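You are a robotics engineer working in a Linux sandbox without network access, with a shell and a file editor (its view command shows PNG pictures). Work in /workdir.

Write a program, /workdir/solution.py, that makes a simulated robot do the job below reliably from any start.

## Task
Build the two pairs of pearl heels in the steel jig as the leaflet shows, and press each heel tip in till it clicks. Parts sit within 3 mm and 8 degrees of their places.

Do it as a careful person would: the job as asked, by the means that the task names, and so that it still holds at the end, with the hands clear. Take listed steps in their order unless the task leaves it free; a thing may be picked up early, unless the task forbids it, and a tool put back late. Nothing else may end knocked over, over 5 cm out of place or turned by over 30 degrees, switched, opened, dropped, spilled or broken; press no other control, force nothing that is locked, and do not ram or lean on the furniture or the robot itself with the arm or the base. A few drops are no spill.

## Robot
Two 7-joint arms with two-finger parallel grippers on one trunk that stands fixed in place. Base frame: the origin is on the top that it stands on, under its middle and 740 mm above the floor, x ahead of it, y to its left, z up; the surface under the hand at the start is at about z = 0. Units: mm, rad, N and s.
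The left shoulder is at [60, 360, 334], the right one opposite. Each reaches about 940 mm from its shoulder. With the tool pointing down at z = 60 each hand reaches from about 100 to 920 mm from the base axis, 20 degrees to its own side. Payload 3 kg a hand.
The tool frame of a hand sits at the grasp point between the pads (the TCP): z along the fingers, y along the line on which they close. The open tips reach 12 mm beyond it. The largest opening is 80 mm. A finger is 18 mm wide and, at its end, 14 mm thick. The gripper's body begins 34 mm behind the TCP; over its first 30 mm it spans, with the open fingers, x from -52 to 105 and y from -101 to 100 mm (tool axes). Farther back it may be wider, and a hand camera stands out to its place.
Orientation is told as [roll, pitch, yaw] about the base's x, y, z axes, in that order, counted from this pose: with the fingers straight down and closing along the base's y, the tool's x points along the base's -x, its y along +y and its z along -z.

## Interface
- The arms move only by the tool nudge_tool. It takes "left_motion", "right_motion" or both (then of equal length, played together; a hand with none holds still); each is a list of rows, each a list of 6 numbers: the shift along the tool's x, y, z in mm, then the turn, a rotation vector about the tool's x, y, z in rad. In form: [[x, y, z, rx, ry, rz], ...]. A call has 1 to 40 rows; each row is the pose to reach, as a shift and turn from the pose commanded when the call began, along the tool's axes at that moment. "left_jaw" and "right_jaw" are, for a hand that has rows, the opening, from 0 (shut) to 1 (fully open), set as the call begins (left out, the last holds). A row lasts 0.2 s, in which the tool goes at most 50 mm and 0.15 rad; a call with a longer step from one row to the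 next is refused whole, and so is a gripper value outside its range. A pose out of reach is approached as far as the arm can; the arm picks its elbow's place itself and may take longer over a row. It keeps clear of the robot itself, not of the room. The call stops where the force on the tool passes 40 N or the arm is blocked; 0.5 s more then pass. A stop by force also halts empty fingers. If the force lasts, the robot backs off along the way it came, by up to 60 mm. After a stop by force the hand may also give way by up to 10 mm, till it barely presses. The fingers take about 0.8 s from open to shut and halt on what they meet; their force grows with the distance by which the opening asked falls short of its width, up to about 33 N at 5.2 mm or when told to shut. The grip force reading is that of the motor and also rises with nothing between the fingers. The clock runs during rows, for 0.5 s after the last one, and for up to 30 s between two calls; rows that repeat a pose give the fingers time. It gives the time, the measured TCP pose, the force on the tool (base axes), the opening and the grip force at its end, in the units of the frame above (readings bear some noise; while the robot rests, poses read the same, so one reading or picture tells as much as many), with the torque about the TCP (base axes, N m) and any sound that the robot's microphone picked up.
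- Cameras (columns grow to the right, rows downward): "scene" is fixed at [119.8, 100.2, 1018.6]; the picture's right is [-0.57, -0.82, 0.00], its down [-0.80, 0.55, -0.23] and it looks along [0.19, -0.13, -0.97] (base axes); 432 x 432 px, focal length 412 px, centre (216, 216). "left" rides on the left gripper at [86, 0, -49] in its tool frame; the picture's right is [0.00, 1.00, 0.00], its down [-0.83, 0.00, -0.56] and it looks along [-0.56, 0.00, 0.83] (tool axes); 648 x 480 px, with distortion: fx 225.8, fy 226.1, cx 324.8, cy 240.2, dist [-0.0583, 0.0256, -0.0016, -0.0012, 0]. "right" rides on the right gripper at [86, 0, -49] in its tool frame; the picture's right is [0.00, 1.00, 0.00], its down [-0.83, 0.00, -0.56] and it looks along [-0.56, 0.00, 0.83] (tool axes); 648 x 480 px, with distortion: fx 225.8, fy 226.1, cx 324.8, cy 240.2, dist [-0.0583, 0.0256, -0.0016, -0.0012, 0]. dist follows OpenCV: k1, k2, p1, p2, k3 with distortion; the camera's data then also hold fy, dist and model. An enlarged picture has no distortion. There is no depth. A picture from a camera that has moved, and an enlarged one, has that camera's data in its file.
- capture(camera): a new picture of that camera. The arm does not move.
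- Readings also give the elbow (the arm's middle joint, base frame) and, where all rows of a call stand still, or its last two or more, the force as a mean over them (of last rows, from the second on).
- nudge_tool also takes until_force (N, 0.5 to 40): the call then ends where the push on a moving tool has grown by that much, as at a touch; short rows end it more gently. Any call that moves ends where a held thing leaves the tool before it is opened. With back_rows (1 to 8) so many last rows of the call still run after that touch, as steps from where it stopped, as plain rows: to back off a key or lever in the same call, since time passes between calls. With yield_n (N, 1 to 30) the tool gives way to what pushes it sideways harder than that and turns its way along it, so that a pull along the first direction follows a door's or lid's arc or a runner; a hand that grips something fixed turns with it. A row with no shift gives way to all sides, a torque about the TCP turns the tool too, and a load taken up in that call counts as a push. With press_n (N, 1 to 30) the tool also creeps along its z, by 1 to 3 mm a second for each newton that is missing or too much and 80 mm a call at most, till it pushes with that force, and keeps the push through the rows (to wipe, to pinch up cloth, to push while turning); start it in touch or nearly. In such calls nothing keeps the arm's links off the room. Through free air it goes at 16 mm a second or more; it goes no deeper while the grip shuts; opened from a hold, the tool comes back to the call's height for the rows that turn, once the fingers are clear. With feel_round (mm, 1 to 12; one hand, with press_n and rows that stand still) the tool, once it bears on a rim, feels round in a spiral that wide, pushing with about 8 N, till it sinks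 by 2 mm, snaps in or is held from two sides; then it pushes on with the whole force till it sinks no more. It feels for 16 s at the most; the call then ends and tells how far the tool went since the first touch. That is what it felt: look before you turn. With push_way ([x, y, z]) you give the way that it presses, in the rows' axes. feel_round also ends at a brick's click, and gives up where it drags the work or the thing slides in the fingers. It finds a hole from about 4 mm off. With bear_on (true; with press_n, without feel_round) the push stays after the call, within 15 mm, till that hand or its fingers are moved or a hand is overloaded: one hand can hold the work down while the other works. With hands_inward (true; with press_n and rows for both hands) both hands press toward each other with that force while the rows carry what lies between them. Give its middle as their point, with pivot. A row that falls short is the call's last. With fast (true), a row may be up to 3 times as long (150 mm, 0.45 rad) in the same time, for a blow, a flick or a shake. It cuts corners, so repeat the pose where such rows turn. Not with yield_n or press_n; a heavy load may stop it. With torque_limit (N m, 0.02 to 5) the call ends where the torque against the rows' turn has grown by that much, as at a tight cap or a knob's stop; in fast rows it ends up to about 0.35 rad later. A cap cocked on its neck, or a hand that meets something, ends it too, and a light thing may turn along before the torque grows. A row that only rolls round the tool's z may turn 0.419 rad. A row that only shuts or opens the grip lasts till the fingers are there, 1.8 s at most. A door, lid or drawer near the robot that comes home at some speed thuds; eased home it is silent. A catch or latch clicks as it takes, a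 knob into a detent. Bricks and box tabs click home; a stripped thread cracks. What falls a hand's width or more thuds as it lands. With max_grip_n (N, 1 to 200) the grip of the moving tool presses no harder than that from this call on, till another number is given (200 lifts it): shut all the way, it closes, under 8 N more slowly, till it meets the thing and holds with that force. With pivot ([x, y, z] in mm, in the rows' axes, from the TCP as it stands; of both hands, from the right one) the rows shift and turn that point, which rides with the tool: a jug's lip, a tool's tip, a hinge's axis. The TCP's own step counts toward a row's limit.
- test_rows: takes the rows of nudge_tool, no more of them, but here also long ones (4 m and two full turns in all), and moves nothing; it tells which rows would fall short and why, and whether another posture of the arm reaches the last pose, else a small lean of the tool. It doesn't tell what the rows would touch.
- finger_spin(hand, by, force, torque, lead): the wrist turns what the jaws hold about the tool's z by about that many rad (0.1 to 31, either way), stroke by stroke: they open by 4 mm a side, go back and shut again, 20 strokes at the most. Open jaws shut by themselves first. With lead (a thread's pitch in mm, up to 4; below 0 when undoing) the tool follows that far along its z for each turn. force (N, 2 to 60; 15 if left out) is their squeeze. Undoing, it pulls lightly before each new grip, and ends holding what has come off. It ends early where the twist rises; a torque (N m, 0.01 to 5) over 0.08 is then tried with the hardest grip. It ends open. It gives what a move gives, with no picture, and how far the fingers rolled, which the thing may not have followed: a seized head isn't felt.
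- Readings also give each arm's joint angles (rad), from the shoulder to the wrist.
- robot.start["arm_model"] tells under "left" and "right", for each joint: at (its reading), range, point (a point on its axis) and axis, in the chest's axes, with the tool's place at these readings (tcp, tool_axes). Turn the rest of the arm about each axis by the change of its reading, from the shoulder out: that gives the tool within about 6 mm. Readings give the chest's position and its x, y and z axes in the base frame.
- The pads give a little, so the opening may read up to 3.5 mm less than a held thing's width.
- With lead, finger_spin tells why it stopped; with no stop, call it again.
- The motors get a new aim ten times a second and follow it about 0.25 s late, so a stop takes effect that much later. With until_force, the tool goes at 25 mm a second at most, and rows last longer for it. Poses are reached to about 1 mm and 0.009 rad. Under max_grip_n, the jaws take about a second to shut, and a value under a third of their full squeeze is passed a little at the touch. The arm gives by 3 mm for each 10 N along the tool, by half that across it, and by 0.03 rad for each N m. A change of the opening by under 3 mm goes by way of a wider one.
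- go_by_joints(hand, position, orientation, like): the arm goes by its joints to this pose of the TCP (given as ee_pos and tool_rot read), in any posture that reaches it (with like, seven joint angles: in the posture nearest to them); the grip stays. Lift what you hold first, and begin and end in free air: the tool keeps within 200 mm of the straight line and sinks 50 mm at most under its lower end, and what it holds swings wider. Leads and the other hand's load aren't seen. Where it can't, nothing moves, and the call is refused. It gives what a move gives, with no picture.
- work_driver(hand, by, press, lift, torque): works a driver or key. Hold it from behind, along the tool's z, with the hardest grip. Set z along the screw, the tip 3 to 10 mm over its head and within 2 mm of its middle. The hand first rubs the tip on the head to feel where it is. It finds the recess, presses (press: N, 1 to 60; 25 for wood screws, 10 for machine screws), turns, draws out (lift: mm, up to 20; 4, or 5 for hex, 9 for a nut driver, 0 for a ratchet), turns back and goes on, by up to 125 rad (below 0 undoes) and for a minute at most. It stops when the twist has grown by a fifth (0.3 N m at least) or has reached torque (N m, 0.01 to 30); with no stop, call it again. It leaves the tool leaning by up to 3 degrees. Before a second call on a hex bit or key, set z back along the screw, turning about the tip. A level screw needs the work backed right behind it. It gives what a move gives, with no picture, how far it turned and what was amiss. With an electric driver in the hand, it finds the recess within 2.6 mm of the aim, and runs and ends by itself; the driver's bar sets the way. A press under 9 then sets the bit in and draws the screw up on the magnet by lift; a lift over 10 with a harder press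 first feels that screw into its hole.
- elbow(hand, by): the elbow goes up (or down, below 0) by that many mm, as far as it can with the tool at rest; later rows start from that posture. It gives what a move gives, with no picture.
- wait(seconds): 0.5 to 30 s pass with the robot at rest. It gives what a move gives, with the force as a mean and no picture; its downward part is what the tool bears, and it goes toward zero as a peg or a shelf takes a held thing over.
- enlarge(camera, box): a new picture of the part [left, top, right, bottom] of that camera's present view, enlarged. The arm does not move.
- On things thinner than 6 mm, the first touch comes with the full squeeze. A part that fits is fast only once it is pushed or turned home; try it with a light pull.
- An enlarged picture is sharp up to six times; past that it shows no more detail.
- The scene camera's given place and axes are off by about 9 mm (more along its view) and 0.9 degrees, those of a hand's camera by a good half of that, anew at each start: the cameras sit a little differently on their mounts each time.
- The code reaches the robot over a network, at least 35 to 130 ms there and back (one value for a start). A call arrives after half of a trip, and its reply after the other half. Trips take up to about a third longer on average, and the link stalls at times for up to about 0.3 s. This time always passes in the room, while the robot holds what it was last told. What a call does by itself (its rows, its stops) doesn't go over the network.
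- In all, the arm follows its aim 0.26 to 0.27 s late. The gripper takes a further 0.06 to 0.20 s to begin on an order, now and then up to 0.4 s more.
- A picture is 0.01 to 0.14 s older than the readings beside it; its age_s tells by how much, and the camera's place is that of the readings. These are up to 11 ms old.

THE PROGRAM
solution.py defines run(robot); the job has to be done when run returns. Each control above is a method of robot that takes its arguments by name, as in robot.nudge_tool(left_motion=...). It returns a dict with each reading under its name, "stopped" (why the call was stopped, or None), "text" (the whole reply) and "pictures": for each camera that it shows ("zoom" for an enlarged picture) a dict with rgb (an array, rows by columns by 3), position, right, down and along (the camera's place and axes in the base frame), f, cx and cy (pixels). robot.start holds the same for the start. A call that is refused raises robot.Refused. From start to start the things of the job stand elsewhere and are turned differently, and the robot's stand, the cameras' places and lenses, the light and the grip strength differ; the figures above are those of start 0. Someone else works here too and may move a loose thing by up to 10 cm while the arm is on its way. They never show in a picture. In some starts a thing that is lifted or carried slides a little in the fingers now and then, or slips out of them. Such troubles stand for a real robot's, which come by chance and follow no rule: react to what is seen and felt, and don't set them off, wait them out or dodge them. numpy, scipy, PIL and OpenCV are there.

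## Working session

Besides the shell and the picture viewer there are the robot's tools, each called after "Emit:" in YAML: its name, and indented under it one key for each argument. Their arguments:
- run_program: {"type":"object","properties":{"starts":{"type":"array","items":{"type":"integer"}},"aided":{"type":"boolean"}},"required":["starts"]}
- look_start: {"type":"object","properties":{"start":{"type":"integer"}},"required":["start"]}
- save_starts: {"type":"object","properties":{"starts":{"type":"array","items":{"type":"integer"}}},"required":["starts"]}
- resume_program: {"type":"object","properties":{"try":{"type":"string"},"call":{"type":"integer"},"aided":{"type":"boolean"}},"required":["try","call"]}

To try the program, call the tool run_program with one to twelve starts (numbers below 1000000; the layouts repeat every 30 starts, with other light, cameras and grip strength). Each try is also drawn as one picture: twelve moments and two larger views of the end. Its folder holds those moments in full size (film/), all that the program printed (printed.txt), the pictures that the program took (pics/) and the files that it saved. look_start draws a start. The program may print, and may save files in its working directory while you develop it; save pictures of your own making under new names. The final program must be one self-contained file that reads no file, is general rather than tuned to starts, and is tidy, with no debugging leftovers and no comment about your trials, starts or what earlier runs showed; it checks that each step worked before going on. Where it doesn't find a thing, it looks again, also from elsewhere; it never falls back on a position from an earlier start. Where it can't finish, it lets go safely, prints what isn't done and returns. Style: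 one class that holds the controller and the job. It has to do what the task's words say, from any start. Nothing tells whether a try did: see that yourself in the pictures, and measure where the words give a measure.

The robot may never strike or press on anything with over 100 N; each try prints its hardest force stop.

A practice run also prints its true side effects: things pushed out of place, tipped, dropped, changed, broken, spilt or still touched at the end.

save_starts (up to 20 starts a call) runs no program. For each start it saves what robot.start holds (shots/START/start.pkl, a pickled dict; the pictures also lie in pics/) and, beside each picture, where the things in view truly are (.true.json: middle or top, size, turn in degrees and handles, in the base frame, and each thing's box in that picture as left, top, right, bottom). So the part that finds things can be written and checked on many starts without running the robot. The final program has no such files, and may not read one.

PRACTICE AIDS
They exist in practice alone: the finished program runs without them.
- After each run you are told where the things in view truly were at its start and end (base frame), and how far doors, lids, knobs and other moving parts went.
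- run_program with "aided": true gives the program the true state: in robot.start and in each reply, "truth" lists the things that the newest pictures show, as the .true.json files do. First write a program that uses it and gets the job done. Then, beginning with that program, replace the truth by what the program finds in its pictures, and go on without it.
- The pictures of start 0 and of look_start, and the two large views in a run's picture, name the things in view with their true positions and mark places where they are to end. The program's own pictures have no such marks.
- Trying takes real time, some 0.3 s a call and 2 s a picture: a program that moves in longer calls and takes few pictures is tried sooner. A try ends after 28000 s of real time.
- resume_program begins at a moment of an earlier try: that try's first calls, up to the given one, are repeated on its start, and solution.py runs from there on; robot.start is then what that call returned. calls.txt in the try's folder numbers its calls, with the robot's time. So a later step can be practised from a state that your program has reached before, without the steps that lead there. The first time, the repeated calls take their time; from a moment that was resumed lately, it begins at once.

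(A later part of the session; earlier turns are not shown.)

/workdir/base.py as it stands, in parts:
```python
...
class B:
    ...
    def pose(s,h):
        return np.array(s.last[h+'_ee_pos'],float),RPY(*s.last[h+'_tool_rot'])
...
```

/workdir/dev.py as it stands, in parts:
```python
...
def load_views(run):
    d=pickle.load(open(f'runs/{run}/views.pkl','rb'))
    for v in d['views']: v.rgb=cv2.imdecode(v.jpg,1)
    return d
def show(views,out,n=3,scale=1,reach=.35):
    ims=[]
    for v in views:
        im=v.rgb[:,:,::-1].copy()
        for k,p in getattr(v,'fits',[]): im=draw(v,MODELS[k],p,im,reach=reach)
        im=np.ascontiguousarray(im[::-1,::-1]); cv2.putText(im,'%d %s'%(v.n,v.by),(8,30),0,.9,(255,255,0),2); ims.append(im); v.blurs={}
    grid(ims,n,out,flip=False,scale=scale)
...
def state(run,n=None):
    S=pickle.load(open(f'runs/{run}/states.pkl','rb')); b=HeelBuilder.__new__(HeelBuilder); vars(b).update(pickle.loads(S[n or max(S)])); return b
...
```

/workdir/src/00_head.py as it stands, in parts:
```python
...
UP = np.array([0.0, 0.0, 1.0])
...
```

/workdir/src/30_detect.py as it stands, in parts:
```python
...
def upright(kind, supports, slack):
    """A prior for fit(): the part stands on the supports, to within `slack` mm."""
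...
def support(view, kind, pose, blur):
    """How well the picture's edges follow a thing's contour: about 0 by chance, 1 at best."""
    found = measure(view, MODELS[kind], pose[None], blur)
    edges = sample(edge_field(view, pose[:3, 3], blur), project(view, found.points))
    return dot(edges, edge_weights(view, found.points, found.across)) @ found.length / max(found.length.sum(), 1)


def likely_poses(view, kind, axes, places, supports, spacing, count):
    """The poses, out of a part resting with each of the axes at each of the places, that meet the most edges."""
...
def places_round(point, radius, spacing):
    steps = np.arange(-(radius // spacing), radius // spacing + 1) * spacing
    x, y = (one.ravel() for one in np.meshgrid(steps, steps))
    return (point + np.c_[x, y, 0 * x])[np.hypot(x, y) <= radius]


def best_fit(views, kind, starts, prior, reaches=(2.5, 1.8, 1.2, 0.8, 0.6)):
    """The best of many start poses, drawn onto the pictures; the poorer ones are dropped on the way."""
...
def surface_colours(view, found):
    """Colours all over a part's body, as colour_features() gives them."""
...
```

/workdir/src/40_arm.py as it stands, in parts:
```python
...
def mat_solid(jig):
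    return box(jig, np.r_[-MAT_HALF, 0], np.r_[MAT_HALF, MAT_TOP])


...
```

```bash
cd /workdir; for s in 1 2 7 8; do echo == $s; grep -v '^  [0-9]' runs/017_start$s/log.txt | cut -c1-170 | grep -v -e CHECKPOINT -e '^at' -e '^base' -e '^load' | tail -n +22 | head -75; done
```

```text
== 1
take block pink trust 0.74 share 0.74 sup 0.45 [ 453.75 -267.82   29.32] [-0.12  0.04  0.16] [ 0. -0.  1.] cost 0.74
peck block 0 [0.68 0.35 1.18]
peck block 1 [-0.81  0.74 -2.61]
in [-0.81  0.74 -0.21]
placed block share 0.83 [ 0.19  0.28 -0.67] lean 0.005
take block pink trust 0.74 share 0.73 sup 0.44 [472.42 447.37  29.39] [-0.26 -0.05  0.52] [0. 0. 1.] cost 1.10
peck block 0 [ 1.18 -1.89  1.34]
peck block 1 [-0.92  2.2   1.64]
peck block 2 [-1.42  0.7   1.44]
peck block 3 [ 1.24 -0.35  1.34]
peck block 4 [-0.62 -0.34 -2.26]
in [-0.62 -0.34  0.14]
placed block share 0.79 [ 0.33 -0.05 -0.03] lean 0.004
take block silver trust 0.72 share 0.60 sup 0.44 [ 443.85 -104.58   29.27] [-0.15 -0.01  0.23] [ 0. -0.  1.] cost 0.74
peck block 0 [-0.77 -0.67  1.14]
peck block 1 [-0.77  0.33  0.84]
peck block 2 [0.43 0.73 0.04]
peck block 3 [0.64 0.4  0.24]
peck block 4 [-0.    0.37 -0.46]
peck block 5 [0.37 0.77 0.04]
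peck block 6 [-0.54 -1.21  1.14]
peck block 7 [0.28 0.13 0.14]
peck block 8 [0.63 0.15 0.64]
peck block 9 [-1.11 -0.03  1.04]
peck block 10 [-0.28  0.38 -2.46]
in [-0.28  0.38 -0.06]
placed block share 0.76 [ 0.01 -0.1  -0.52] lean 0.004
take block silver trust 0.64 share 0.57 sup 0.42 [337.71 505.51  29.16] [-0.03 -0.1   0.18] [0. 0. 1.] cost 1.49
peck block 0 [ 0.13 -0.05  0.49]
peck block 1 [0.83 1.45 1.39]
peck block 2 [-0.13 -1.33  1.29]
peck block 3 [-0.63  0.18 -2.21]
in [-0.63  0.18  0.19]
placed block share 0.73 [ 0.02 -0.1  -0.28] lean 0.003
keeper [114.86  -0.12  25.22] [-0.18  0.04  0.82] 0.6719949291621187
keeper [98.24  0.67 25.19] [-0.23  0.08  0.72] 0.6591478082345551
keeper plan 2.7595317635039165 58 [97.27  0.67 30.84] [ 0.09 -0.   -1.  ]
keeper [98.31  0.76 25.07] [ 0.33 -0.04 -0.81] 0.498693712428484
peck keeper 0 [-0.61  0.18 -5.37]
in [ 0.69 -0.5  -0.07]
placed keeper share 0.63 [ 0.55 -0.34  0.22] lean 0.008
take ring gold trust 0.80 share 0.78 sup 0.50 [200.17 148.17  12.91] [-0.05  0.07  0.04] [-0. -0.  1.] cost 1.63
seat share 0.60 [-0.72  0.65 -0.  ]
peck ring 0 [ 0.45  0.08 -4.59]
in [1.15 0.28 1.01]
placed ring share 0.73 [0.67 0.02 0.07] lean 0.008
take pearl white trust 0.74 share 0.73 sup 0.51 [239.86 -60.92  21.71] [ 0.06  0.07 -0.11] [0. 0. 1.] cost 0.92
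take ring gold trust 0.70 share 0.62 sup 0.45 [176.89 -33.08  10.94] [-0.29  0.02 -0.89] [-0.66 -0.01  0.75] cost 3.98
seat share 0.47 [-0.27  0.22  0.  ]
peck ring 0 [-0.23 -0.   -0.07]
peck ring 1 [-1.46  0.15  0.02]
peck ring 2 [ 0.79 -0.77 -0.05]
peck ring 3 [ 0.77  0.1  -0.27]
peck ring 4 [-1.16  0.35  0.22]
peck ring 5 [ 0.65 -1.29 -0.07]
peck ring 6 [ 0.56 -0.56  0.14]
peck ring 7 [-1.85  0.08  0.12]
peck ring 8 [ 0.75  0.78 -4.28]
in [1.34 1.45 0.12]
placed ring share 0.61 [ 0.88 -0.44 -0.88] lean 0.034
SETBACK the grey pearl is no longer there
take pearl grey trust 0.64 share 0.63 sup 0.37 [ 408.91 -209.46   21.93] [-0.14 -0.03 -0.25] [-0. -0.  1.] cost 1.09
seat share 0.71 [-0.13  0.53 -0.  ]
peck pearl 0 [ 0.88  0.98 -5.29]
in [-0.4   0.89 -0.79]
placed pearl share 0.65 [-0.36  0.44 -1.3 ] lean 0.013
SETBACK the grey pearl is no longer there
SETBACK the grey pearl is no longer there
SETBACK the grey pearl is no longer there
SETBACK the grey pearl is no longer there
SETBACK the grey pearl is no longer there
SETBACK the grey pearl is no longer there
SETBACK the grey pearl is no longer there
SETBACK the grey pearl is no longer there
== 2
take block pink trust 0.73 share 0.71 sup 0.43 [475.06   6.73  29.36] [-0.32 -0.24  0.56] [0. 0. 1.] cost 1.76
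peck block 0 [ 0.74  0.11 -2.17]
in [0.74 0.11 0.23]
placed block share 0.71 [ 0.19  0.13 -0.44] lean 0.008
take block pink trust 0.63 share 0.64 sup 0.37 [ 138.71 -613.31   19.86] [ 0.05 -0.05  0.09] [-0. -0.  1.] cost 2.44
peck block 0 [ 0.59  0.07 -0.53]
peck block 1 [ 0.49 -0.03 -2.83]
in [ 0.49 -0.03 -0.43]
placed block share 0.78 [ 0.48  0.1  -0.7 ] lean 0.008
take block silver trust 0.73 share 0.51 sup 0.37 [182.67 -46.08  29.11] [-0.04 -0.13  0.6 ] [0. 0. 1.] cost 1.88
SETBACK the block has slipped
take block silver trust 0.71 share 0.52 sup 0.39 [181.68 -48.05  29.08] [0.23 0.16 0.16] [-0. -0.  1.] cost 1.85
peck block 0 [ 0.62 -0.42  0.45]
peck block 1 [ 0.16  0.06 -2.34]
in [0.16 0.06 0.06]
placed block share 0.79 [ 0.16  0.32 -0.91] lean 0.006
take block silver trust 0.77 share 0.50 sup 0.44 [ 359.95 -541.79   28.86] [ 0.22 -0.21  0.04] [0. 0. 1.] cost 1.91
peck block 0 [0.6  0.57 0.81]
peck block 1 [0.24 0.38 0.  ]
peck block 2 [ 1.21 -0.26  1.  ]
peck block 3 [ 0.04  0.29 -2.49]
in [ 0.04  0.29 -0.09]
placed block share 0.78 [ 0.33  0.11 -1.11] lean 0.006
keeper [115.07   0.01  24.84] [ 0.6  -0.05  1.06] 0.7366265611070378
keeper [98.91 -0.19 24.88] [ 0.55 -0.08  0.73] 0.7393634979961426
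keeper plan 3.8040417492092233 58 [97.68 -0.19 30.22] [ 0.12  0.   -0.99]
keeper [98.85 -0.16 25.3 ] [ 0.3  -0.07  1.12] 0.575394828798942
peck keeper 0 [-0.45  0.54 -4.99]
in [-0.45 -0.26 -0.09]
placed keeper share 0.57 [-0.14 -0.3  -0.36] lean 0.007
take ring gold trust 0.87 share 0.62 sup 0.49 [364.56  46.3   12.91] [-0.01  0.03  0.07] [ 0. -0.  1.] cost 1.63
seat share 0.65 [ 0.42  0.65 -0.  ]
peck ring 0 [ 0.16  1.   -4.92]
in [-0.04  1.26 -0.22]
placed ring share 0.68 [ 0.21  0.49 -0.7 ] lean 0.008
308 go_by_joints REFUSED it found no way there; nothing moved {'hand': 'left', 'position': [199.428, -417.403, 134.397], 'orientation': [0.0, -0.262, -2.865], 'like': [1.
SETBACK the left hand did not get there
309 go_by_joints REFUSED it found no way there; nothing moved {'hand': 'left', 'position': [199.428, -417.403, 134.397], 'orientation': [0.0, -0.262, -2.865], 'like': [1.
SETBACK the left hand did not get there
310 go_by_joints REFUSED it found no way there; nothing moved {'hand': 'left', 'position': [199.428, -417.403, 134.397], 'orientation': [0.0, -0.262, -2.865], 'like': [1.
SETBACK the left hand did not get there
311 go_by_joints REFUSED it found no way there; nothing moved {'hand': 'left', 'position': [199.428, -417.403, 134.397], 'orientation': [0.0, -0.262, -2.865], 'like': [1.
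SETBACK the left hand did not get there
312 go_by_joints REFUSED it found no way there; nothing moved {'hand': 'left', 'position': [199.428, -417.403, 134.397], 'orientation': [0.0, -0.262, -2.865], 'like': [1.
SETBACK the left hand did not get there
313 go_by_joints REFUSED it found no way there; nothing moved {'hand': 'left', 'position': [199.428, -417.403, 134.397], 'orientation': [0.0, -0.262, -2.865], 'like': [1.
SETBACK the left hand did not get there
314 go_by_joints REFUSED it found no way there; nothing moved {'hand': 'left', 'position': [199.428, -417.403, 134.397], 'orientation': [0.0, -0.262, -2.865], 'like': [1.
SETBACK the left hand did not get there
315 go_by_joints REFUSED it found no way there; nothing moved {'hand': 'left', 'position': [199.428, -417.403, 134.397], 'orientation': [0.0, -0.262, -2.865], 'like': [1.
SETBACK the left hand did not get there
== 7
take block pink trust 0.72 share 0.44 sup 0.40 [243.52 320.33  29.2 ] [-0.09 -0.03  0.26] [0. 0. 1.] cost 1.19
peck block 0 [-0.04  0.14 -2.75]
in [-0.04  0.14 -0.35]
placed block share 0.69 [ 0.11 -0.02 -0.4 ] lean 0.004
take block pink trust 0.78 share 0.75 sup 0.48 [ 285.64 -309.51   29.1 ] [ 0.05 -0.01  0.04] [-0. -0.  1.] cost 0.78
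peck block 0 [ 0.   -0.63  0.86]
peck block 1 [0.4  0.47 1.36]
peck block 2 [ 0.3  -0.63  0.86]
peck block 3 [-0.33 -0.14  0.36]
peck block 4 [-0.21 -0.27  0.46]
peck block 5 [ 0.95 -0.5   1.46]
peck block 6 [0.45 1.3  1.16]
peck block 7 [-0.85 -0.9   0.56]
peck block 8 [0.63 0.04 1.06]
peck block 9 [-0.39 -0.17 -2.44]
in [-0.39 -0.17 -0.04]
placed block share 0.75 [-0.03  0.26 -0.45] lean 0.004
take block silver trust 0.72 share 0.42 sup 0.44 [ 425.43 -208.78   29.  ] [-0.05 -0.29  0.41] [-0.  0.  1.] cost 0.69
peck block 0 [-0.31 -0.07 -2.43]
in [-0.31 -0.07 -0.03]
placed block share 0.75 [ 0.14 -0.05 -0.44] lean 0.003
take block silver trust 0.70 share 0.41 sup 0.39 [319.45 338.72  28.98] [0.08 0.02 0.14] [-0. -0.  1.] cost 0.80
peck block 0 [ 0.28 -0.32  0.5 ]
peck block 1 [ 0.72 -0.34  0.7 ]
peck block 2 [ 0.01 -0.09  0.2 ]
peck block 3 [ 0.68 -0.55  0.61]
peck block 4 [-0.36  0.18 -3.  ]
in [-0.36  0.18 -0.6 ]
placed block share 0.78 [ 0.09 -0.06 -0.17] lean 0.004
keeper [114.9   -0.19  25.13] [ 0.05 -0.13  0.57] 0.6157941733451637
keeper [98.33 -0.56 25.14] [ 0.02 -0.05  0.66] 0.5935137478972994
keeper plan 2.416205914001076 58 [97.36 -0.56 30.79] [ 0.09  0.   -1.  ]
keeper [98.31 -0.5  25.43] [-0.08 -0.04  3.81] 0.5009458855201937
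peck keeper 0 [-0.03  0.49 -4.51]
in [-0.13  0.09 -0.31]
placed keeper share 0.55 [-0.22  0.16 -0.09] lean 0.004
take ring gold trust 0.82 share 0.75 sup 0.53 [ 498.76 -249.81   12.95] [-0.13 -0.45  1.1 ] [0. 0. 1.] cost 1.53
seat share 0.65 [ 0.52 -0.24 -0.  ]
peck ring 0 [-0.25  0.08 -4.75]
in [ 0.55 -0.02  0.25]
placed ring share 0.75 [ 0.67  0.38 -0.39] lean 0.003
344 right hand would fall short: row 1 (row 1: the arm would meet the robot's body; short by 19.0 mm and 0.0 rad; no clear posture reaches the last pose from here; it doe
SETBACK the way down to the gold ring is not free
351 right hand would fall short: row 1 (row 1: the arm would meet the robot's body; short by 15.0 mm and 0.0 rad; no clear posture reaches the last pose from here; it doe
SETBACK the way down to the gold ring is not free
SETBACK the gold ring is not as it seemed
take tip black trust 0.82 share 0.72 sup 0.40 [186.06 197.    26.31] [0.02 0.02 0.16] [-0.  0.  1.] cost 0.44
389 right hand would fall short: row 1 (row 1: the arm would meet the robot's body; short by 14.0 mm and 0.0 rad; no clear posture reaches the last pose from here; it doe
SETBACK the way down to the gold ring is not free
396 right hand would fall short: row 1 (row 1: the arm would meet the robot's body; short by 17.0 mm and 0.0 rad; no clear posture reaches the last pose from here; it doe
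SETBACK the way down to the gold ring is not free
SETBACK the gold ring is no longer there
412 right hand would fall short: row 1 (row 1: the arm would meet the robot's body; short by 14.0 mm and 0.0 rad; no clear posture reaches the last pose from here; it doe
SETBACK the way down to the gold ring is not free
== 8
take block pink trust 0.72 share 0.65 sup 0.45 [454.7  107.95  29.42] [-0.43 -0.23  0.67] [0. 0. 1.] cost 0.92
peck block 0 [-0.24  0.07 -2.41]
in [-0.24  0.07 -0.01]
placed block share 0.82 [ 0.02 -0.21 -0.69] lean 0.004
take block pink trust 0.76 share 0.70 sup 0.43 [ 361.14 -549.6    29.19] [-0.04  0.04  0.11] [ 0. -0.  1.] cost 1.20
peck block 0 [ 0.22 -0.09 -0.47]
peck block 1 [ 0.28 -0.06 -0.17]
peck block 2 [-1.94 -0.28  1.23]
peck block 3 [ 0.28 -0.26 -2.67]
in [ 0.28 -0.26 -0.27]
placed block share 0.78 [-0.02 -0.6  -0.55] lean 0.004
take block silver trust 0.76 share 0.50 sup 0.43 [ 474.98 -488.05   29.04] [-0.02  0.02  0.02] [ 0. -0.  1.] cost 1.40
peck block 0 [-0.1   0.43 -0.16]
peck block 1 [-0.13 -0.91 -3.06]
in [-0.13 -0.91 -0.66]
placed block share 0.76 [-0.11 -0.52 -0.66] lean 0.003
take block silver trust 0.72 share 0.71 sup 0.45 [255.09 161.32  29.27] [ 0.05 -0.   -0.02] [-0. -0.  1.] cost 2.37
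SETBACK the block has slipped
take block silver trust 0.74 share 0.66 sup 0.43 [255.01 160.5   29.23] [ 0.04  0.02 -0.13] [0. 0. 1.] cost 2.42
peck block 0 [-0.04 -0.77 -0.05]
peck block 1 [-0.09 -0.13 -2.64]
in [-0.09 -0.13 -0.24]
placed block share 0.86 [-0.07 -0.29 -0.46] lean 0.003
keeper [114.88  -0.12  25.14] [-0.75 -0.42 -1.34] 0.7461413587350623
keeper [97.88  0.25 25.1 ] [-0.64 -0.35 -2.46] 0.7451970896317305
keeper plan 3.6347064177525987 58 [96.92  0.26 30.74] [ 0.09 -0.   -1.  ]
keeper [97.63  0.22 24.88] [  6.61 -31.75  -4.75] 0.4967949880818404
peck keeper 0 [-0.69 -0.15 -5.11]
in [ 0.11 -0.03 -0.61]
placed keeper share 0.59 [-0.16  0.44 -0.93] lean 0.007
take ring gold trust 0.78 share 0.67 sup 0.47 [184.68 170.07  12.85] [0.18 0.03 0.41] [0. 0. 1.] cost 2.06
seat share 0.68 [-0.37 -0.98 -0.  ]
peck ring 0 [ 0.07  0.   -4.87]
in [0.27 0.2  1.03]
placed ring share 0.75 [ 0.25  0.55 -0.27] lean 0.008
take ring gold trust 0.84 share 0.77 sup 0.59 [ 372.96 -432.04   12.95] [-0.11  0.12  0.22] [ 0. -0.  1.] cost 3.19
seat share 0.40 [-0.09 -0.67 -0.  ]
peck ring 0 [0.51 0.33 1.28]
peck ring 1 [-0.8  -0.11 -5.72]
in [-0.57 -0.12  1.18]
placed ring share 0.72 [0.07 0.57 0.05] lean 0.012
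take pearl grey trust 0.66 share 0.56 sup 0.45 [184.9  -15.15  21.84] [ 0.06  0.03 -0.2 ] [-0.  0.  1.] cost 1.66
seat share 0.52 [-0.35 -0.94 -0.  ]
peck pearl 0 [ 0.29 -0.02 -5.52]
in [ 0.19  0.18 -0.52]
placed pearl share 0.57 [ 0.14 -0.52 -1.16] lean 0.007
take pearl grey trust 0.72 share 0.55 sup 0.52 [ 271.83 -240.88   22.02] [-0.34 -0.06  0.83] [ 0. -0.  1.] cost 0.86
seat share 0.59 [-0.92 -0.69 -0.  ]
peck pearl 0 [-0.07 -1.15 -5.12]
in [ 0.23 -0.25 -1.22]
placed pearl share 0.51 [ 0.12 -0.56 -0.83] lean 0.009
take pearl white trust 0.71 share 0.43 sup 0.51 [214.24  98.24  21.71] [-0.08  0.07  0.49] [-0.  0.  1.] cost 1.65
seat share 0.56 [ 0.08  0.13 -0.  ]
peck pearl 0 [-0.29 -0.13 -6.13]
in [ 0.01 -0.03 -0.13]
placed pearl share 0.79 [ 0.03  0.17 -0.85] lean 0.007
take pearl white trust 0.80 share 0.62 sup 0.55 [ 250.78 -553.57   21.8 ] [-0.05  0.02  0.71] [0. 0. 1.] cost 2.06
seat share 0.03 [0.13 0.01 0.  ]
peck pearl 0 [ 0.05 -0.13 -5.12]
in [ 0.25 -0.63 -0.32]
placed pearl share 0.82 [ 0.24 -0.01 -0.15] lean 0.003
take ring silver trust 0.80 share 0.77 sup 0.48 [454.78  21.81  12.96] [-0.1  -0.01  0.22] [ 0. -0.  1.] cost 1.51
seat share 0.64 [-0.51 -0.7   0.  ]
peck ring 0 [ 0.52 -0.47 -4.83]
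in [ 0.72 -0.68  0.27]
placed ring share 0.62 [-0.38 -0.35  0.49] lean 0.002
take ring silver trust 0.80 share 0.61 sup 0.47 [ 311.   -395.13   12.84] [-0.07  0.05  0.17] [ 0. -0.  1.] cost 2.83
seat share 0.51 [-0.69  0.34 -0.  ]
peck ring 0 [-0.49 -0.11  0.22]
peck ring 1 [ 0.25 -1.15 -0.28]
peck ring 2 [-0.25 -0.85  0.02]
peck ring 3 [0.25 0.35 0.12]
peck ring 4 [-0.65  0.05 -4.88]
in [-0.14 -0.79  0.12]
placed ring share 0.60 [-0.13  0.18 -0.31] lean 0.022
```

```bash
cd /workdir && grep -B6 -m1 REFUSED runs/017_start2/log.txt | cut -c1-330; grep -B8 -m1 REFUSED runs/017_start8/log.txt | cut -c1-330;  grep -B3 -m2 'fall short' runs/017_start7/log.txt | cut -c1-400; grep -B8 -m2 'slipped' runs/017_start2/log.txt runs/017_start8/log.txt -h| cut -c1-250; cat w/dev.py dev.py 2>/dev/null; cat w/show.py
```

```text
in [-0.04  1.26 -0.22]
  304 nu l t 491 [351.2, -207.5, 56.8] [0.002, 0.025, -1.579] F [-0.3, 0.6, 0.3] w 34.2 0.0 {'left_jaw': 0.42}  
  305 nu l t 492 [350.6, -208.9, 103.0] [0.002, 0.023, -1.579] F [0.2, -0.3, -0.3] w 34.2 0.0   
placed ring share 0.68 [ 0.21  0.49 -0.7 ] lean 0.008
  307 nu l t 494 [351.4, -208.0, 150.5] [0.002, 0.023, -1.579] F [0.4, -1.1, 0.5] w 34.2 0.0   
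== CHECKPOINT 307 done cpu 163
308 go_by_joints REFUSED it found no way there; nothing moved {'hand': 'left', 'position': [199.428, -417.403, 134.397], 'orientation': [0.0, -0.262, -2.865], 'like': [1.07, 1.111, 0.514, 0.95, -0.214, 1.141, -1.462]}
== CHECKPOINT 339 done cpu 195
  340 go r t 539 [162.6, 230.0, 129.8] [-0.14, 0.045, 2.903] F [-0.1, 0.0, -0.4] w 33.9 0.0   
  343 nu r t 542 [164.6, 231.3, 130.2] [-0.129, -0.011, 2.936] F [0.6, 0.3, 1.2] w 33.9 0.1   
344 right hand would fall short: row 1 (row 1: the arm would meet the robot's body; short by 19.0 mm and 0.0 rad; no clear posture reaches the last pose from here; it does with the tool turned by [0.262, -0.052, 0.0] rad about the base axes)
--
  345 nu r t 543 [164.0, 228.3, 149.9] [-0.129, -0.011, 2.934] F [0.0, -0.4, 0.0] w 33.9 0.0   
  346 nu r t 544 [164.1, 231.6, 129.3] [-0.129, -0.011, 2.934] F [0.4, 0.8, 0.4] w 33.9 0.0   
  350 nu r t 550 [165.2, 232.3, 129.1] [-0.129, -0.011, 2.934] F [-0.7, 0.9, 0.2] w 33.9 0.0   
351 right hand would fall short: row 1 (row 1: the arm would meet the robot's body; short by 15.0 mm and 0.0 rad; no clear posture reaches the last pose from here; it does with the tool turned by [0.262, -0.052, 0.0] rad about the base axes)
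take block silver trust 0.73 share 0.51 sup 0.37 [182.67 -46.08  29.11] [-0.04 -0.13  0.6 ] [0. 0. 1.] cost 1.88
  155 nu r t 269 [183.6, -45.4, 80.3] [0.0, 0.525, 0.63] F [0.4, -0.3, -0.1] w 22.0 0.1 {'until_force': 8}  
  156 nu r t 270 [184.1, -45.4, 72.1] [0.0, 0.525, 0.63] F [-0.3, 0.1, 0.1] w 22.0 0.1 {'until_force': 8}  
  157 nu r t 271 [183.0, -45.1, 65.8] [0.0, 0.525, 0.63] F [-1.1, 0.3, 0.4] w 22.0 0.1 {'until_force': 8}  
  158 nu r t 273 [183.8, -45.1, 58.1] [0.0, 0.525, 0.63] F [-0.4, -0.1, 0.6] w 22.0 0.0 {'until_force': 5}  
at [-0.08  0.22 -0.2 ]
  159 nu r t 274 [183.8, -45.1, 58.2] [0.0, 0.525, 0.63] F [-0.9, 0.3, -0.2] w 7.8 34.2 {'right_jaw': 0.0}  
  160 nu r t 277 [183.7, -45.1, 168.1] [0.0, 0.525, 0.63] F [0.0, 0.1, 0.7] w 0.0 24.5  stopped in row 10 (right hand): the held thing left the tool 
SETBACK the block has slipped
--
take block silver trust 0.72 share 0.71 sup 0.45 [255.09 161.32  29.27] [ 0.05 -0.   -0.02] [-0. -0.  1.] cost 2.37
  183 nu r t 307 [257.2, 161.7, 80.0] [0.0, -0.525, 2.96] F [0.1, -1.3, 0.1] w 22.3 0.1 {'until_force': 8}  
  184 nu r t 309 [256.8, 160.8, 71.7] [0.0, -0.525, 2.96] F [-0.2, -0.7, 0.2] w 22.3 0.2 {'until_force': 8}  
  185 nu r t 310 [256.7, 160.9, 64.9] [0.0, -0.525, 2.96] F [-0.1, -0.6, 0.7] w 22.3 0.0 {'until_force': 8}  
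  186 nu r t 311 [256.5, 160.8, 57.6] [0.0, -0.524, 2.96] F [-0.9, -0.4, 0.2] w 22.3 0.0 {'until_force': 5}  
at [-0.09 -0.25 -0.25]
  187 nu r t 313 [256.5, 160.8, 57.4] [0.0, -0.524, 2.96] F [-0.5, 0.7, 0.7] w 7.2 30.8 {'right_jaw': 0.0}  
  188 nu r t 316 [255.8, 160.7, 156.9] [-0.002, -0.524, 2.96] F [0.4, 0.2, -0.3] w 0.0 21.5  stopped in row 10 (right hand): the held thing left the tool 
SETBACK the block has slipped
import glob,pickle
exec(''.join(open(f).read() for f in sorted(glob.glob('/workdir/src/*.py'))))
M0=turn([-0.4688,-0.4677,1.5205])
def oldview(z,p,R,off=(-4.32,.49,6.34),rv=(-.0025,.0015,.0042)):
    tool=frame(p,R)
    return Record(rgb=z['rgb'],f=z['f'],centre=np.array([z['cx'],z['cy']])-.5,pose=tool@frame(np.array([86,0,-49.])+off,M0@turn(rv)),tool=None,screens=[],blurs={})
def draw(view,model,pose,im=None,S=1,reach=.3):
    if im is None: im=cv2.resize(view.rgb[:,:,::-1],None,fx=S,fy=S,interpolation=cv2.INTER_CUBIC)
    m=measure(view,model,pose[None],reach)
    for (u,v),o,c in zip((project(view,m.points)+.5)*S-.5,m.offset,m.clarity):
        cv2.circle(im,(int(round(u*16)),int(round(v*16))),22,(0,255,0) if c>.4 and abs(o)<.5*reach else (0,0,255),-1,cv2.LINE_AA,4)
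    return im
def grid(ims,n,out,flip=True,scale=1):
    H=max(i.shape[0] for i in ims);W=max(i.shape[1] for i in ims)
    ims=[cv2.copyMakeBorder(np.ascontiguousarray(i[::-1,::-1] if flip else i),0,H-i.shape[0],0,W-i.shape[1],0) for i in ims]
    while len(ims)%n: ims.append(np.zeros_like(ims[0]))
    im=np.vstack([np.hstack(ims[i:i+n]) for i in range(0,len(ims),n)])
    cv2.imwrite(out,im if scale==1 else cv2.resize(im,None,fx=scale,fy=scale,interpolation=cv2.INTER_AREA))
def load_survey(run):
    d=pickle.load(open(run+'/log.pkl','rb')); S=[v for k,h,v,t in d['log'] if k=='survey']; T={}
    for k,h,v,t in d['log']:
        if t:
            for cam in (t.values() if isinstance(t,dict) else [t]):
                for x in (cam['things'] if isinstance(cam,dict) else cam): T[(x['name'],tuple(x['centre']))]=x
    return d['jig'],S,list(T.values())
def solid_lines(view,solids,im):
    for s in solids:
        m=outline_mask(view,[s],0).astype(np.uint8)
        cv2.drawContours(im,cv2.findContours(m,cv2.RETR_LIST,cv2.CHAIN_APPROX_NONE)[0],-1,(0,255,255),1)
    return im
ARMS=[Record(base=np.array([60.,y,0])) for y in (360,-360)]
KIND={'heel block':'block','crystal ring':'ring','pearl':'pearl','heel tip':'tip','keeper plate':'keeper','heel leaflet':'leaflet'}
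def kind_of(name): return [v for k,v in KIND.items() if k in name][:1] and [v for k,v in KIND.items() if k in name][0] or name
def load_views(run):
    d=pickle.load(open(f'runs/{run}/views.pkl','rb'))
    for v in d['views']: v.rgb=cv2.imdecode(v.jpg,1)
    return d
def show(views,out,n=3,scale=1,reach=.35):
    ims=[]
    for v in views:
        im=v.rgb[:,:,::-1].copy()
        for k,p in getattr(v,'fits',[]): im=draw(v,MODELS[k],p,im,reach=reach)
        im=np.ascontiguousarray(im[::-1,::-1]); cv2.putText(im,'%d %s'%(v.n,v.by),(8,30),0,.9,(255,255,0),2); ims.append(im); v.blurs={}
    grid(ims,n,out,flip=False,scale=scale)
def log(*a): print(*a)
def state(run,n=None):
    S=pickle.load(open(f'runs/{run}/states.pkl','rb')); b=HeelBuilder.__new__(HeelBuilder); vars(b).update(pickle.loads(S[n or max(S)])); return b
np.set_printoptions(precision=2,suppress=True,linewidth=200)
def checkpoint(*a): pass
from dev import *
import sys
d=load_views(sys.argv[1]); a,b=int(sys.argv[2]),int(sys.argv[3])
V=[v for v in d['views'] if a<=v.n<=b and (len(sys.argv)<6 or v.by in sys.argv[5].split(','))]
sc=float(sys.argv[4]) if len(sys.argv)>4 else .8
show(V,'v/a.png',int(2.5/sc),sc)
```

```bash
cd /workdir && grep -n -B3 'no longer' runs/017_start1/log.txt | cut -c1-150 | head -60; head -30 runs/017_start1/log.txt | grep -v '^  [0-9]' | head -3;  grep -v '^  [0-9]' runs/017_start1/log.txt | head -23
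```

```text
358-  388 nu r t 613 [352.9, 131.3, 150.4] [-0.021, -0.511, -2.068] F [-0.3, -0.4, 0.4] w 34.5 0.0   
359-== CHECKPOINT 388 done cpu 180
360-  389 go r t 618 [333.9, 314.4, 132.0] [0.007, -0.005, -2.299] F [0.4, -0.1, 0.4] w 34.5 0.0   
361:SETBACK the grey pearl is no longer there
--
394-  426 nu r t 669 [352.0, 76.7, 148.6] [0.005, -0.002, -2.623] F [-0.2, -0.5, -0.3] w 39.1 0.0   
395-== CHECKPOINT 426 done cpu 196
396-  427 go r t 673 [333.8, 314.8, 132.2] [0.0, 0.001, -2.439] F [-0.2, 0.5, -0.2] w 39.1 0.3   
397:SETBACK the grey pearl is no longer there
398-  433 nu r t 682 [332.7, 314.5, 149.1] [0.0, 0.001, -2.439] F [1.0, -1.1, 0.1] w 39.1 0.1   
399-  434 go r t 684 [299.6, 262.1, 269.1] [-0.016, 0.414, -2.098] F [-0.3, 0.1, -0.3] w 39.1 0.1   
400-  441 go r t 696 [333.5, 315.9, 132.3] [0.002, -0.005, -2.26] F [-0.4, -0.5, 0.8] w 39.1 0.0   
401:SETBACK the grey pearl is no longer there
402-  447 nu r t 702 [332.4, 316.1, 150.6] [0.002, -0.003, -2.26] F [0.0, 0.3, 0.2] w 39.1 0.1   
403-  448 nu r t 705 [333.1, 315.3, 133.2] [0.0, -0.004, -2.339] F [-0.9, -0.3, 0.7] w 39.1 0.1   
404:SETBACK the grey pearl is no longer there
405-  454 nu r t 711 [333.1, 315.2, 149.4] [0.001, -0.004, -2.337] F [1.1, -0.4, 0.1] w 39.1 0.1   
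406-  455 nu r t 714 [333.8, 314.4, 131.4] [0.0, -0.003, -2.377] F [-0.4, 0.5, 0.3] w 39.1 0.1   
407:SETBACK the grey pearl is no longer there
408-  461 nu r t 720 [333.3, 315.3, 149.7] [0.002, -0.002, -2.377] F [0.0, -1.0, -0.1] w 39.1 0.0   
409-  462 nu r t 723 [333.9, 314.9, 132.8] [0.002, -0.001, -2.351] F [-1.0, -0.1, 0.5] w 39.1 0.1   
410:SETBACK the grey pearl is no longer there
411-  468 nu r t 730 [333.3, 314.6, 150.8] [0.0, -0.001, -2.351] F [0.0, 0.5, 0.5] w 39.1 0.0   
412-  469 nu r t 732 [335.1, 314.7, 132.6] [0.0, -0.002, -2.34] F [0.4, 0.1, 0.1] w 39.1 0.0   
413:SETBACK the grey pearl is no longer there
414-  475 nu r t 739 [334.8, 315.2, 150.3] [0.001, -0.002, -2.342] F [-0.2, -0.4, 1.0] w 39.1 0.0   
415-  476 nu r t 742 [333.6, 316.1, 133.6] [0.0, -0.002, -2.369] F [-0.3, 0.4, 0.3] w 39.1 0.1   
416:SETBACK the grey pearl is no longer there
417-  482 nu r t 748 [334.3, 316.6, 149.4] [0.0, -0.002, -2.369] F [-0.9, -0.4, -0.4] w 39.1 0.1   
418-  483 nu r t 751 [333.4, 315.7, 130.8] [0.0, 0.0, -2.377] F [-0.7, -0.2, -0.1] w 39.1 0.0   
419:SETBACK the grey pearl is no longer there
calibrate right 6 0.7040650406504065 [ 89.19   2.18 -49.7 ]
right True [350.91 104.46  -0.  ] [0.   0.   0.25]
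calibrate left 6 0.8231947483588622 [ 85.34   1.19 -45.68]
calibrate right 6 0.7040650406504065 [ 89.19   2.18 -49.7 ]
right True [350.91 104.46  -0.  ] [0.   0.   0.25]
calibrate left 6 0.8231947483588622 [ 85.34   1.19 -45.68]
left True [350.72 104.22  -0.  ] [0.   0.   1.44]
keeper blue [466.43 104.12  26.21] [ 0. -0.  1.] 1.00
tip black [ 147.2  -156.91   17.33] [-0. -0.  1.] 0.78
block pink [ 454.94 -266.87    8.83] [ 0. -0.  1.] 0.79
tip black [229.72 238.57  26.39] [-0.  0.  1.] 0.75
block pink [472.67 447.03   9.  ] [0. 0. 1.] 0.79
block silver [337.28 504.57   9.08] [-0.  0.  1.] 0.71
pearl grey [334.12 314.38  21.99] [-0.  0.  1.] 0.58
tip black [386.17 310.54  26.38] [-0. -0.  1.] 0.79
tip black [277.65 300.34  26.38] [ 0. -0.  1.] 0.82
pearl white [294.04 442.54  21.81] [0. 0. 1.] 0.81
ring silver [ 197.16 -232.95   12.72] [-0.  0.  1.] 0.86
block silver [ 443.78 -104.52    9.03] [0. 0. 1.] 0.71
pearl grey [ 408.48 -209.36   21.99] [0. 0. 1.] 0.66
ring gold [199.67 148.05  12.77] [0. 0. 1.] 0.79
ring silver [53.73 16.77 12.95] [-0.97  0.    0.22] 0.59
ring gold [177.72 -33.58   4.88] [-0.16  0.03  0.99] 0.52
pearl white [239.82 -61.04  21.77] [-0.  0.  1.] 0.71
== CHECKPOINT 109 ready cpu 90
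take block pink trust 0.74 share 0.74 sup 0.45 [ 453.75 -267.82   29.32] [-0.12  0.04  0.16] [ 0. -0.  1.] cost 0.74
```

```bash
cd /workdir && export OMP_NUM_THREADS=1 OPENBLAS_NUM_THREADS=1; cat > w/a.py <<'E'
from dev import *
d=load_views('017_start1')
V=[v for v in d['views'] if 389<v.n<447]
print([(v.n,v.by) for v in V])
V=[v for v in V if v.n in (390,391,392,393,428,429,430,431,432,435,436,437,438,439,440)]
show(V[:12],'v/a.png',4,.55)
E
./py w/a.py; grep -n "did not get" -B4 runs/017_start8/log.txt | head -30 | cut -c1-200
```

```text
[(390, 'scan'), (391, 'examine'), (392, 'examine'), (393, 'examine'), (394, 'examine'), (398, 'scan'), (399, 'examine'), (400, 'examine'), (404, 'take'), (412, 'study_load'), (415, 'study_load'), (416, 'study_seat'), (425, 'seen_in_place'), (428, 'scan'), (429, 'examine'), (430, 'examine'), (431, 'examine'), (432, 'examine'), (435, 'scan'), (436, 'examine'), (437, 'examine'), (438, 'examine'), (439, 'examine'), (440, 'examine'), (442, 'scan'), (443, 'examine'), (444, 'examine'), (445, 'examine'), (446, 'examine')]
641-  647 go l t 1053 [245.0, -472.2, 270.6] [0.353, 0.381, 1.771] F [-0.3, 0.7, 1.0] w 0.1 24.3   
642-  649 go l t 1056 [379.7, -409.0, 259.8] [0.201, 0.637, 2.225] F [0.5, -0.1, 0.5] w 0.1 24.3   
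643-  651 go l t 1058 [378.2, -260.2, 284.1] [0.0, 0.405, 2.096] F [0.2, 0.0, -0.1] w 0.1 24.2   
644-  654 go l t 1069 [223.4, -290.1, 282.3] [-0.072, 0.426, -0.04] F [0.5, -0.3, 0.0] w 0.1 24.5   
645:SETBACK the left hand did not get there
646:SETBACK the left hand did not get there
647:SETBACK the left hand did not get there
648:SETBACK the left hand did not get there
649:SETBACK the left hand did not get there
650:SETBACK the left hand did not get there
651:SETBACK the left hand did not get there
652:SETBACK the left hand did not get there
```

View /workdir/v/a.png

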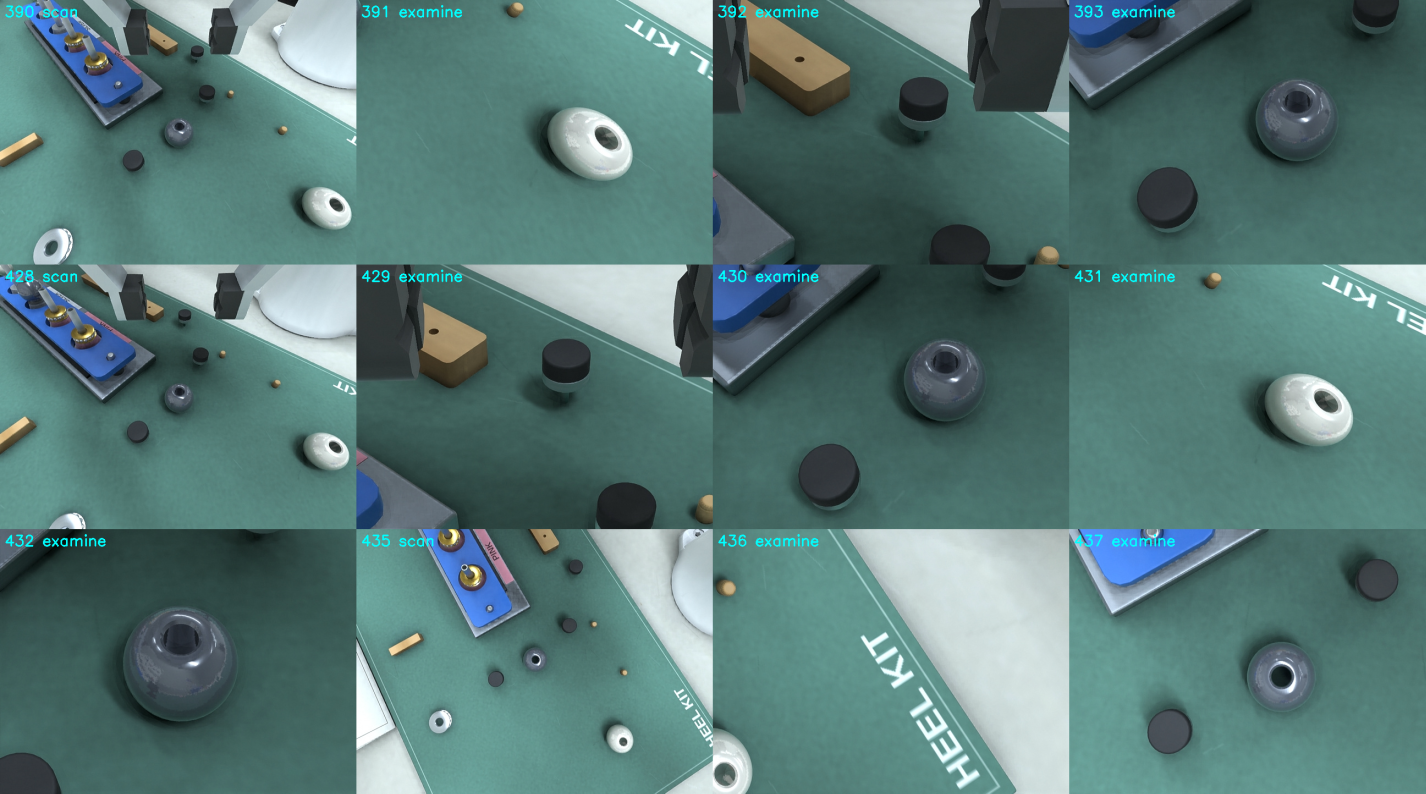

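```bash
cd /workdir && export OMP_NUM_THREADS=1 OPENBLAS_NUM_THREADS=1; cat > w/a.py <<'E'
from dev import *
d=load_views('017_start1'); jig=d['jig']
V={v.n:v for v in d['views']}
out=[]
for n in (393,430,432,437,394,446):
    v=V[n]
    sup=[mat_solid(jig)]
    f=best_fit([v],'pearl',likely_poses(v,'pearl',UP[None],places_round(np.array([334,314,22.]),12,1.5),sup,1.5,4),upright('pearl',sup,.5))
    print(n,f.pose[:3,3],f.share,support(v,'pearl',f.pose,.3),support(v,'pearl',f.pose,.8),np.mean(surface_colours(v,f)[:,1]>.155))
    v.fits=[('pearl',f.pose)]; out.append(v)
show(out[1:4],'v/a.png',3,.95)
E
./py w/a.py
```

```text
393 [333.71 314.17  21.96] 0.6714951310795759 0.5693119869483144 0.4105017890491816 0.23958333333333334
430 [333.56 315.6   21.84] 0.697044364672532 0.5957914096897305 0.4267661466924957 0.22569444444444445
432 [333.55 315.58  21.83] 0.6820713877519172 0.5943500968285766 0.4260205352344121 0.2916666666666667
437 [333.72 315.66  22.08] 0.7191019481381425 0.6837219755901068 0.5299093276695632 0.010416666666666666
394 [333.69 314.18  21.93] 0.6929956986578986 0.5961222308242246 0.4306065716623637 0.2604166666666667
446 [333.47 315.33  21.96] 0.6786838468573189 0.5887750176235543 0.42155034722652035 0.2777777777777778
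```

View /workdir/v/a.png

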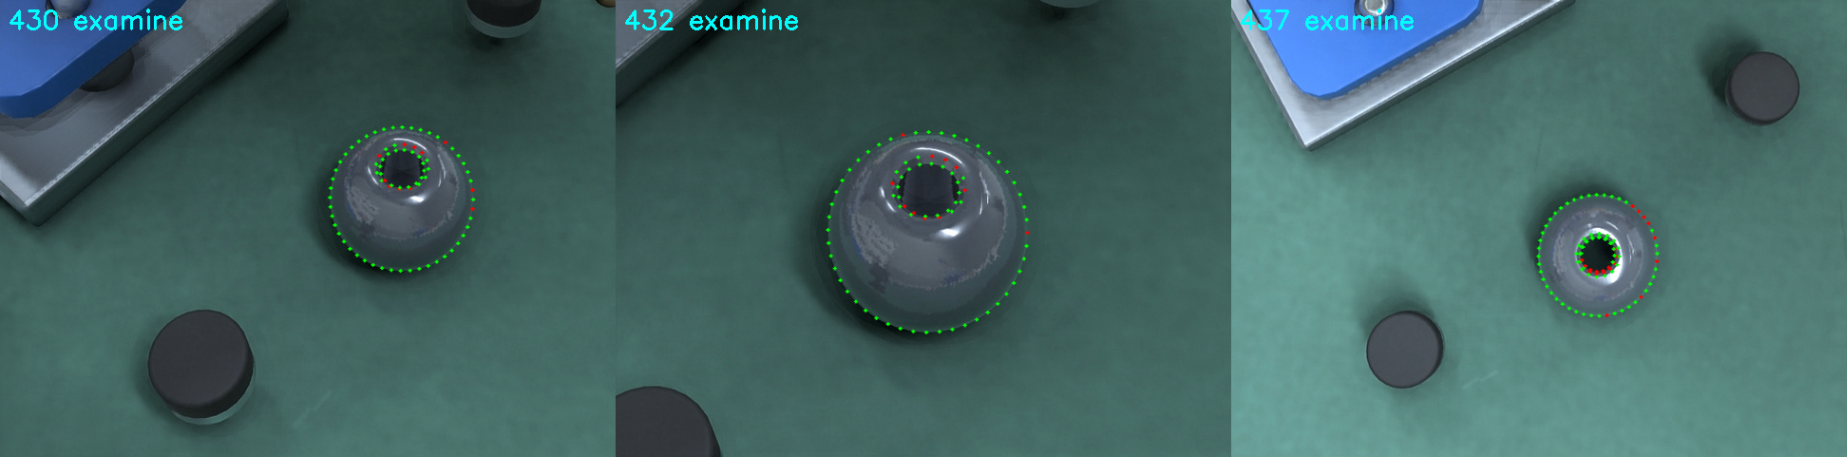

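```bash
cd /workdir && export OMP_NUM_THREADS=1 OPENBLAS_NUM_THREADS=1; cat > w/a.py <<'E'
from dev import *
d=load_views('017_start1'); jig=d['jig']
V=[v for v in d['views'] if v.by=='examine' and v.n<110 and (np.linalg.norm(v.point[:2]-(54,17))<40 or np.linalg.norm(v.point[:2]-(177,-33))<30)]
print([(v.n,v.point) for v in V])
b=state('017_start1',109)
for v in V: v.fits=[(t.kind,t.pose) for t in b.things if t.kind=='ring' and np.linalg.norm(t.pose[:2,3]-v.point[:2])<40]
V2=[v for v in d['views'] if v.by in('examine','take') and 330<v.n<370 and np.linalg.norm(v.point[:2]-(177,-33))<20]
d7=load_views('017_start7')
V3=[v for v in d7['views'] if v.n in (342,341,343)]
show((V+V2+V3)[:6],'v/a.png',3,.8)
print(sum(v.by=='examine' for v in d['views']), len(d['views']))
E
./py w/a.py; grep -v '^  [0-9]' runs/017_start8/log.txt | tail -42 | cut -c1-150 | grep -v -e CHECK -e ^at; grep -v '^  [0-9]' runs/017_start8/log.txt | head -23 | grep -e tip -e calib
```

```text
[(48, array([169.17, -36.8 ,  15.  ])), (106, array([53.72, 27.92, 15.  ])), (107, array([167.15, -32.22,  15.  ]))]
119 207
load tip share 0.71 [-1.68 -0.46  3.43] d [-1.24 -0.46  0.33] turn [ -9.1   15.   -56.43]
load tip share 0.70 [-1.73 -0.55  3.46] d [-0.05 -0.09  0.03] turn [   0.97   -2.18 -214.7 ]
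base keeper share 0.40 [-0.26 -0.12 -0.41]
seat share 0.56 [-0.23  0.31 -0.  ]
peck tip 0 [ 0.95 -0.83 -3.52]
in [ 0.47 -0.77  4.38]
placed tip share 0.81 [ 0.12 -0.11  4.64] lean 0.029
press 20 [-0.08 -0.95  0.3 ] True
take tip black trust 0.75 share 0.55 sup 0.35 [328.54  -4.69  26.27] [-0.2   0.28  0.87] [ 0.02 -0.02  1.  ] cost 1.10
load tip share 0.57 [-0.78 -0.68  3.87] d [-1.33 -0.68  0.92] turn [-5.39  6.53 18.52]
load tip share 0.69 [-1.69 -0.52  4.41] d [-0.92  0.17  0.54] turn [ -25.29  -15.79 -259.28]
base keeper share 0.37 [0.15 0.18 0.09]
seat share 0.56 [-0.05  0.34 -0.  ]
peck tip 0 [-0.13 -1.1  -3.44]
in [-0.14 -1.47  4.06]
placed tip share 0.76 [-0.46 -0.4   4.72] lean 0.029
press 20 [ 0.27 -1.35  0.2 ] True
take tip black trust 0.80 share 0.78 sup 0.47 [178.74 109.67  17.28] [-0.01 -0.13 -0.27] [ 0. -0.  1.] cost 2.45
load tip share 0.75 [-1.13 -0.53  6.79] d [-0.89 -0.53  0.23] turn [7.61 3.28 3.42]
load tip share 0.70 [-1.31 -0.52  6.89] d [-0.18  0.02  0.1 ] turn [-10.21  -4.76  42.38]
base keeper share 0.38 [0.17 0.08 0.05]
seat share 0.67 [-0.45 -0.4  -0.  ]
peck tip 0 [ 0.24 -0.92 -3.85]
in [ 0.54 -1.02  4.05]
placed tip share 0.88 [-0.11 -0.63  4.59] lean 0.029
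press 20 [ 0.12 -1.05  0.4 ] True
SETBACK the left hand did not get there
SETBACK the left hand did not get there
SETBACK the left hand did not get there
SETBACK the left hand did not get there
SETBACK the left hand did not get there
SETBACK the left hand did not get there
SETBACK the left hand did not get there
SETBACK the left hand did not get there
calibrate left 6 0.7097353073126963 [ 76.05  -0.31 -38.98]
calibrate right 6 0.6584840654608096 [ 83.01  -0.23 -52.29]
tip black [ 193.41 -319.33   26.43] [0. 0. 1.] 0.71
tip black [ 186.85 -125.24   26.4 ] [-0.  0.  1.] 0.69
tip black [328.24  -5.17  26.41] [-0. -0.  1.] 0.83
tip black [179.7  109.83  17.41] [-0.  0.  1.] 0.74
```

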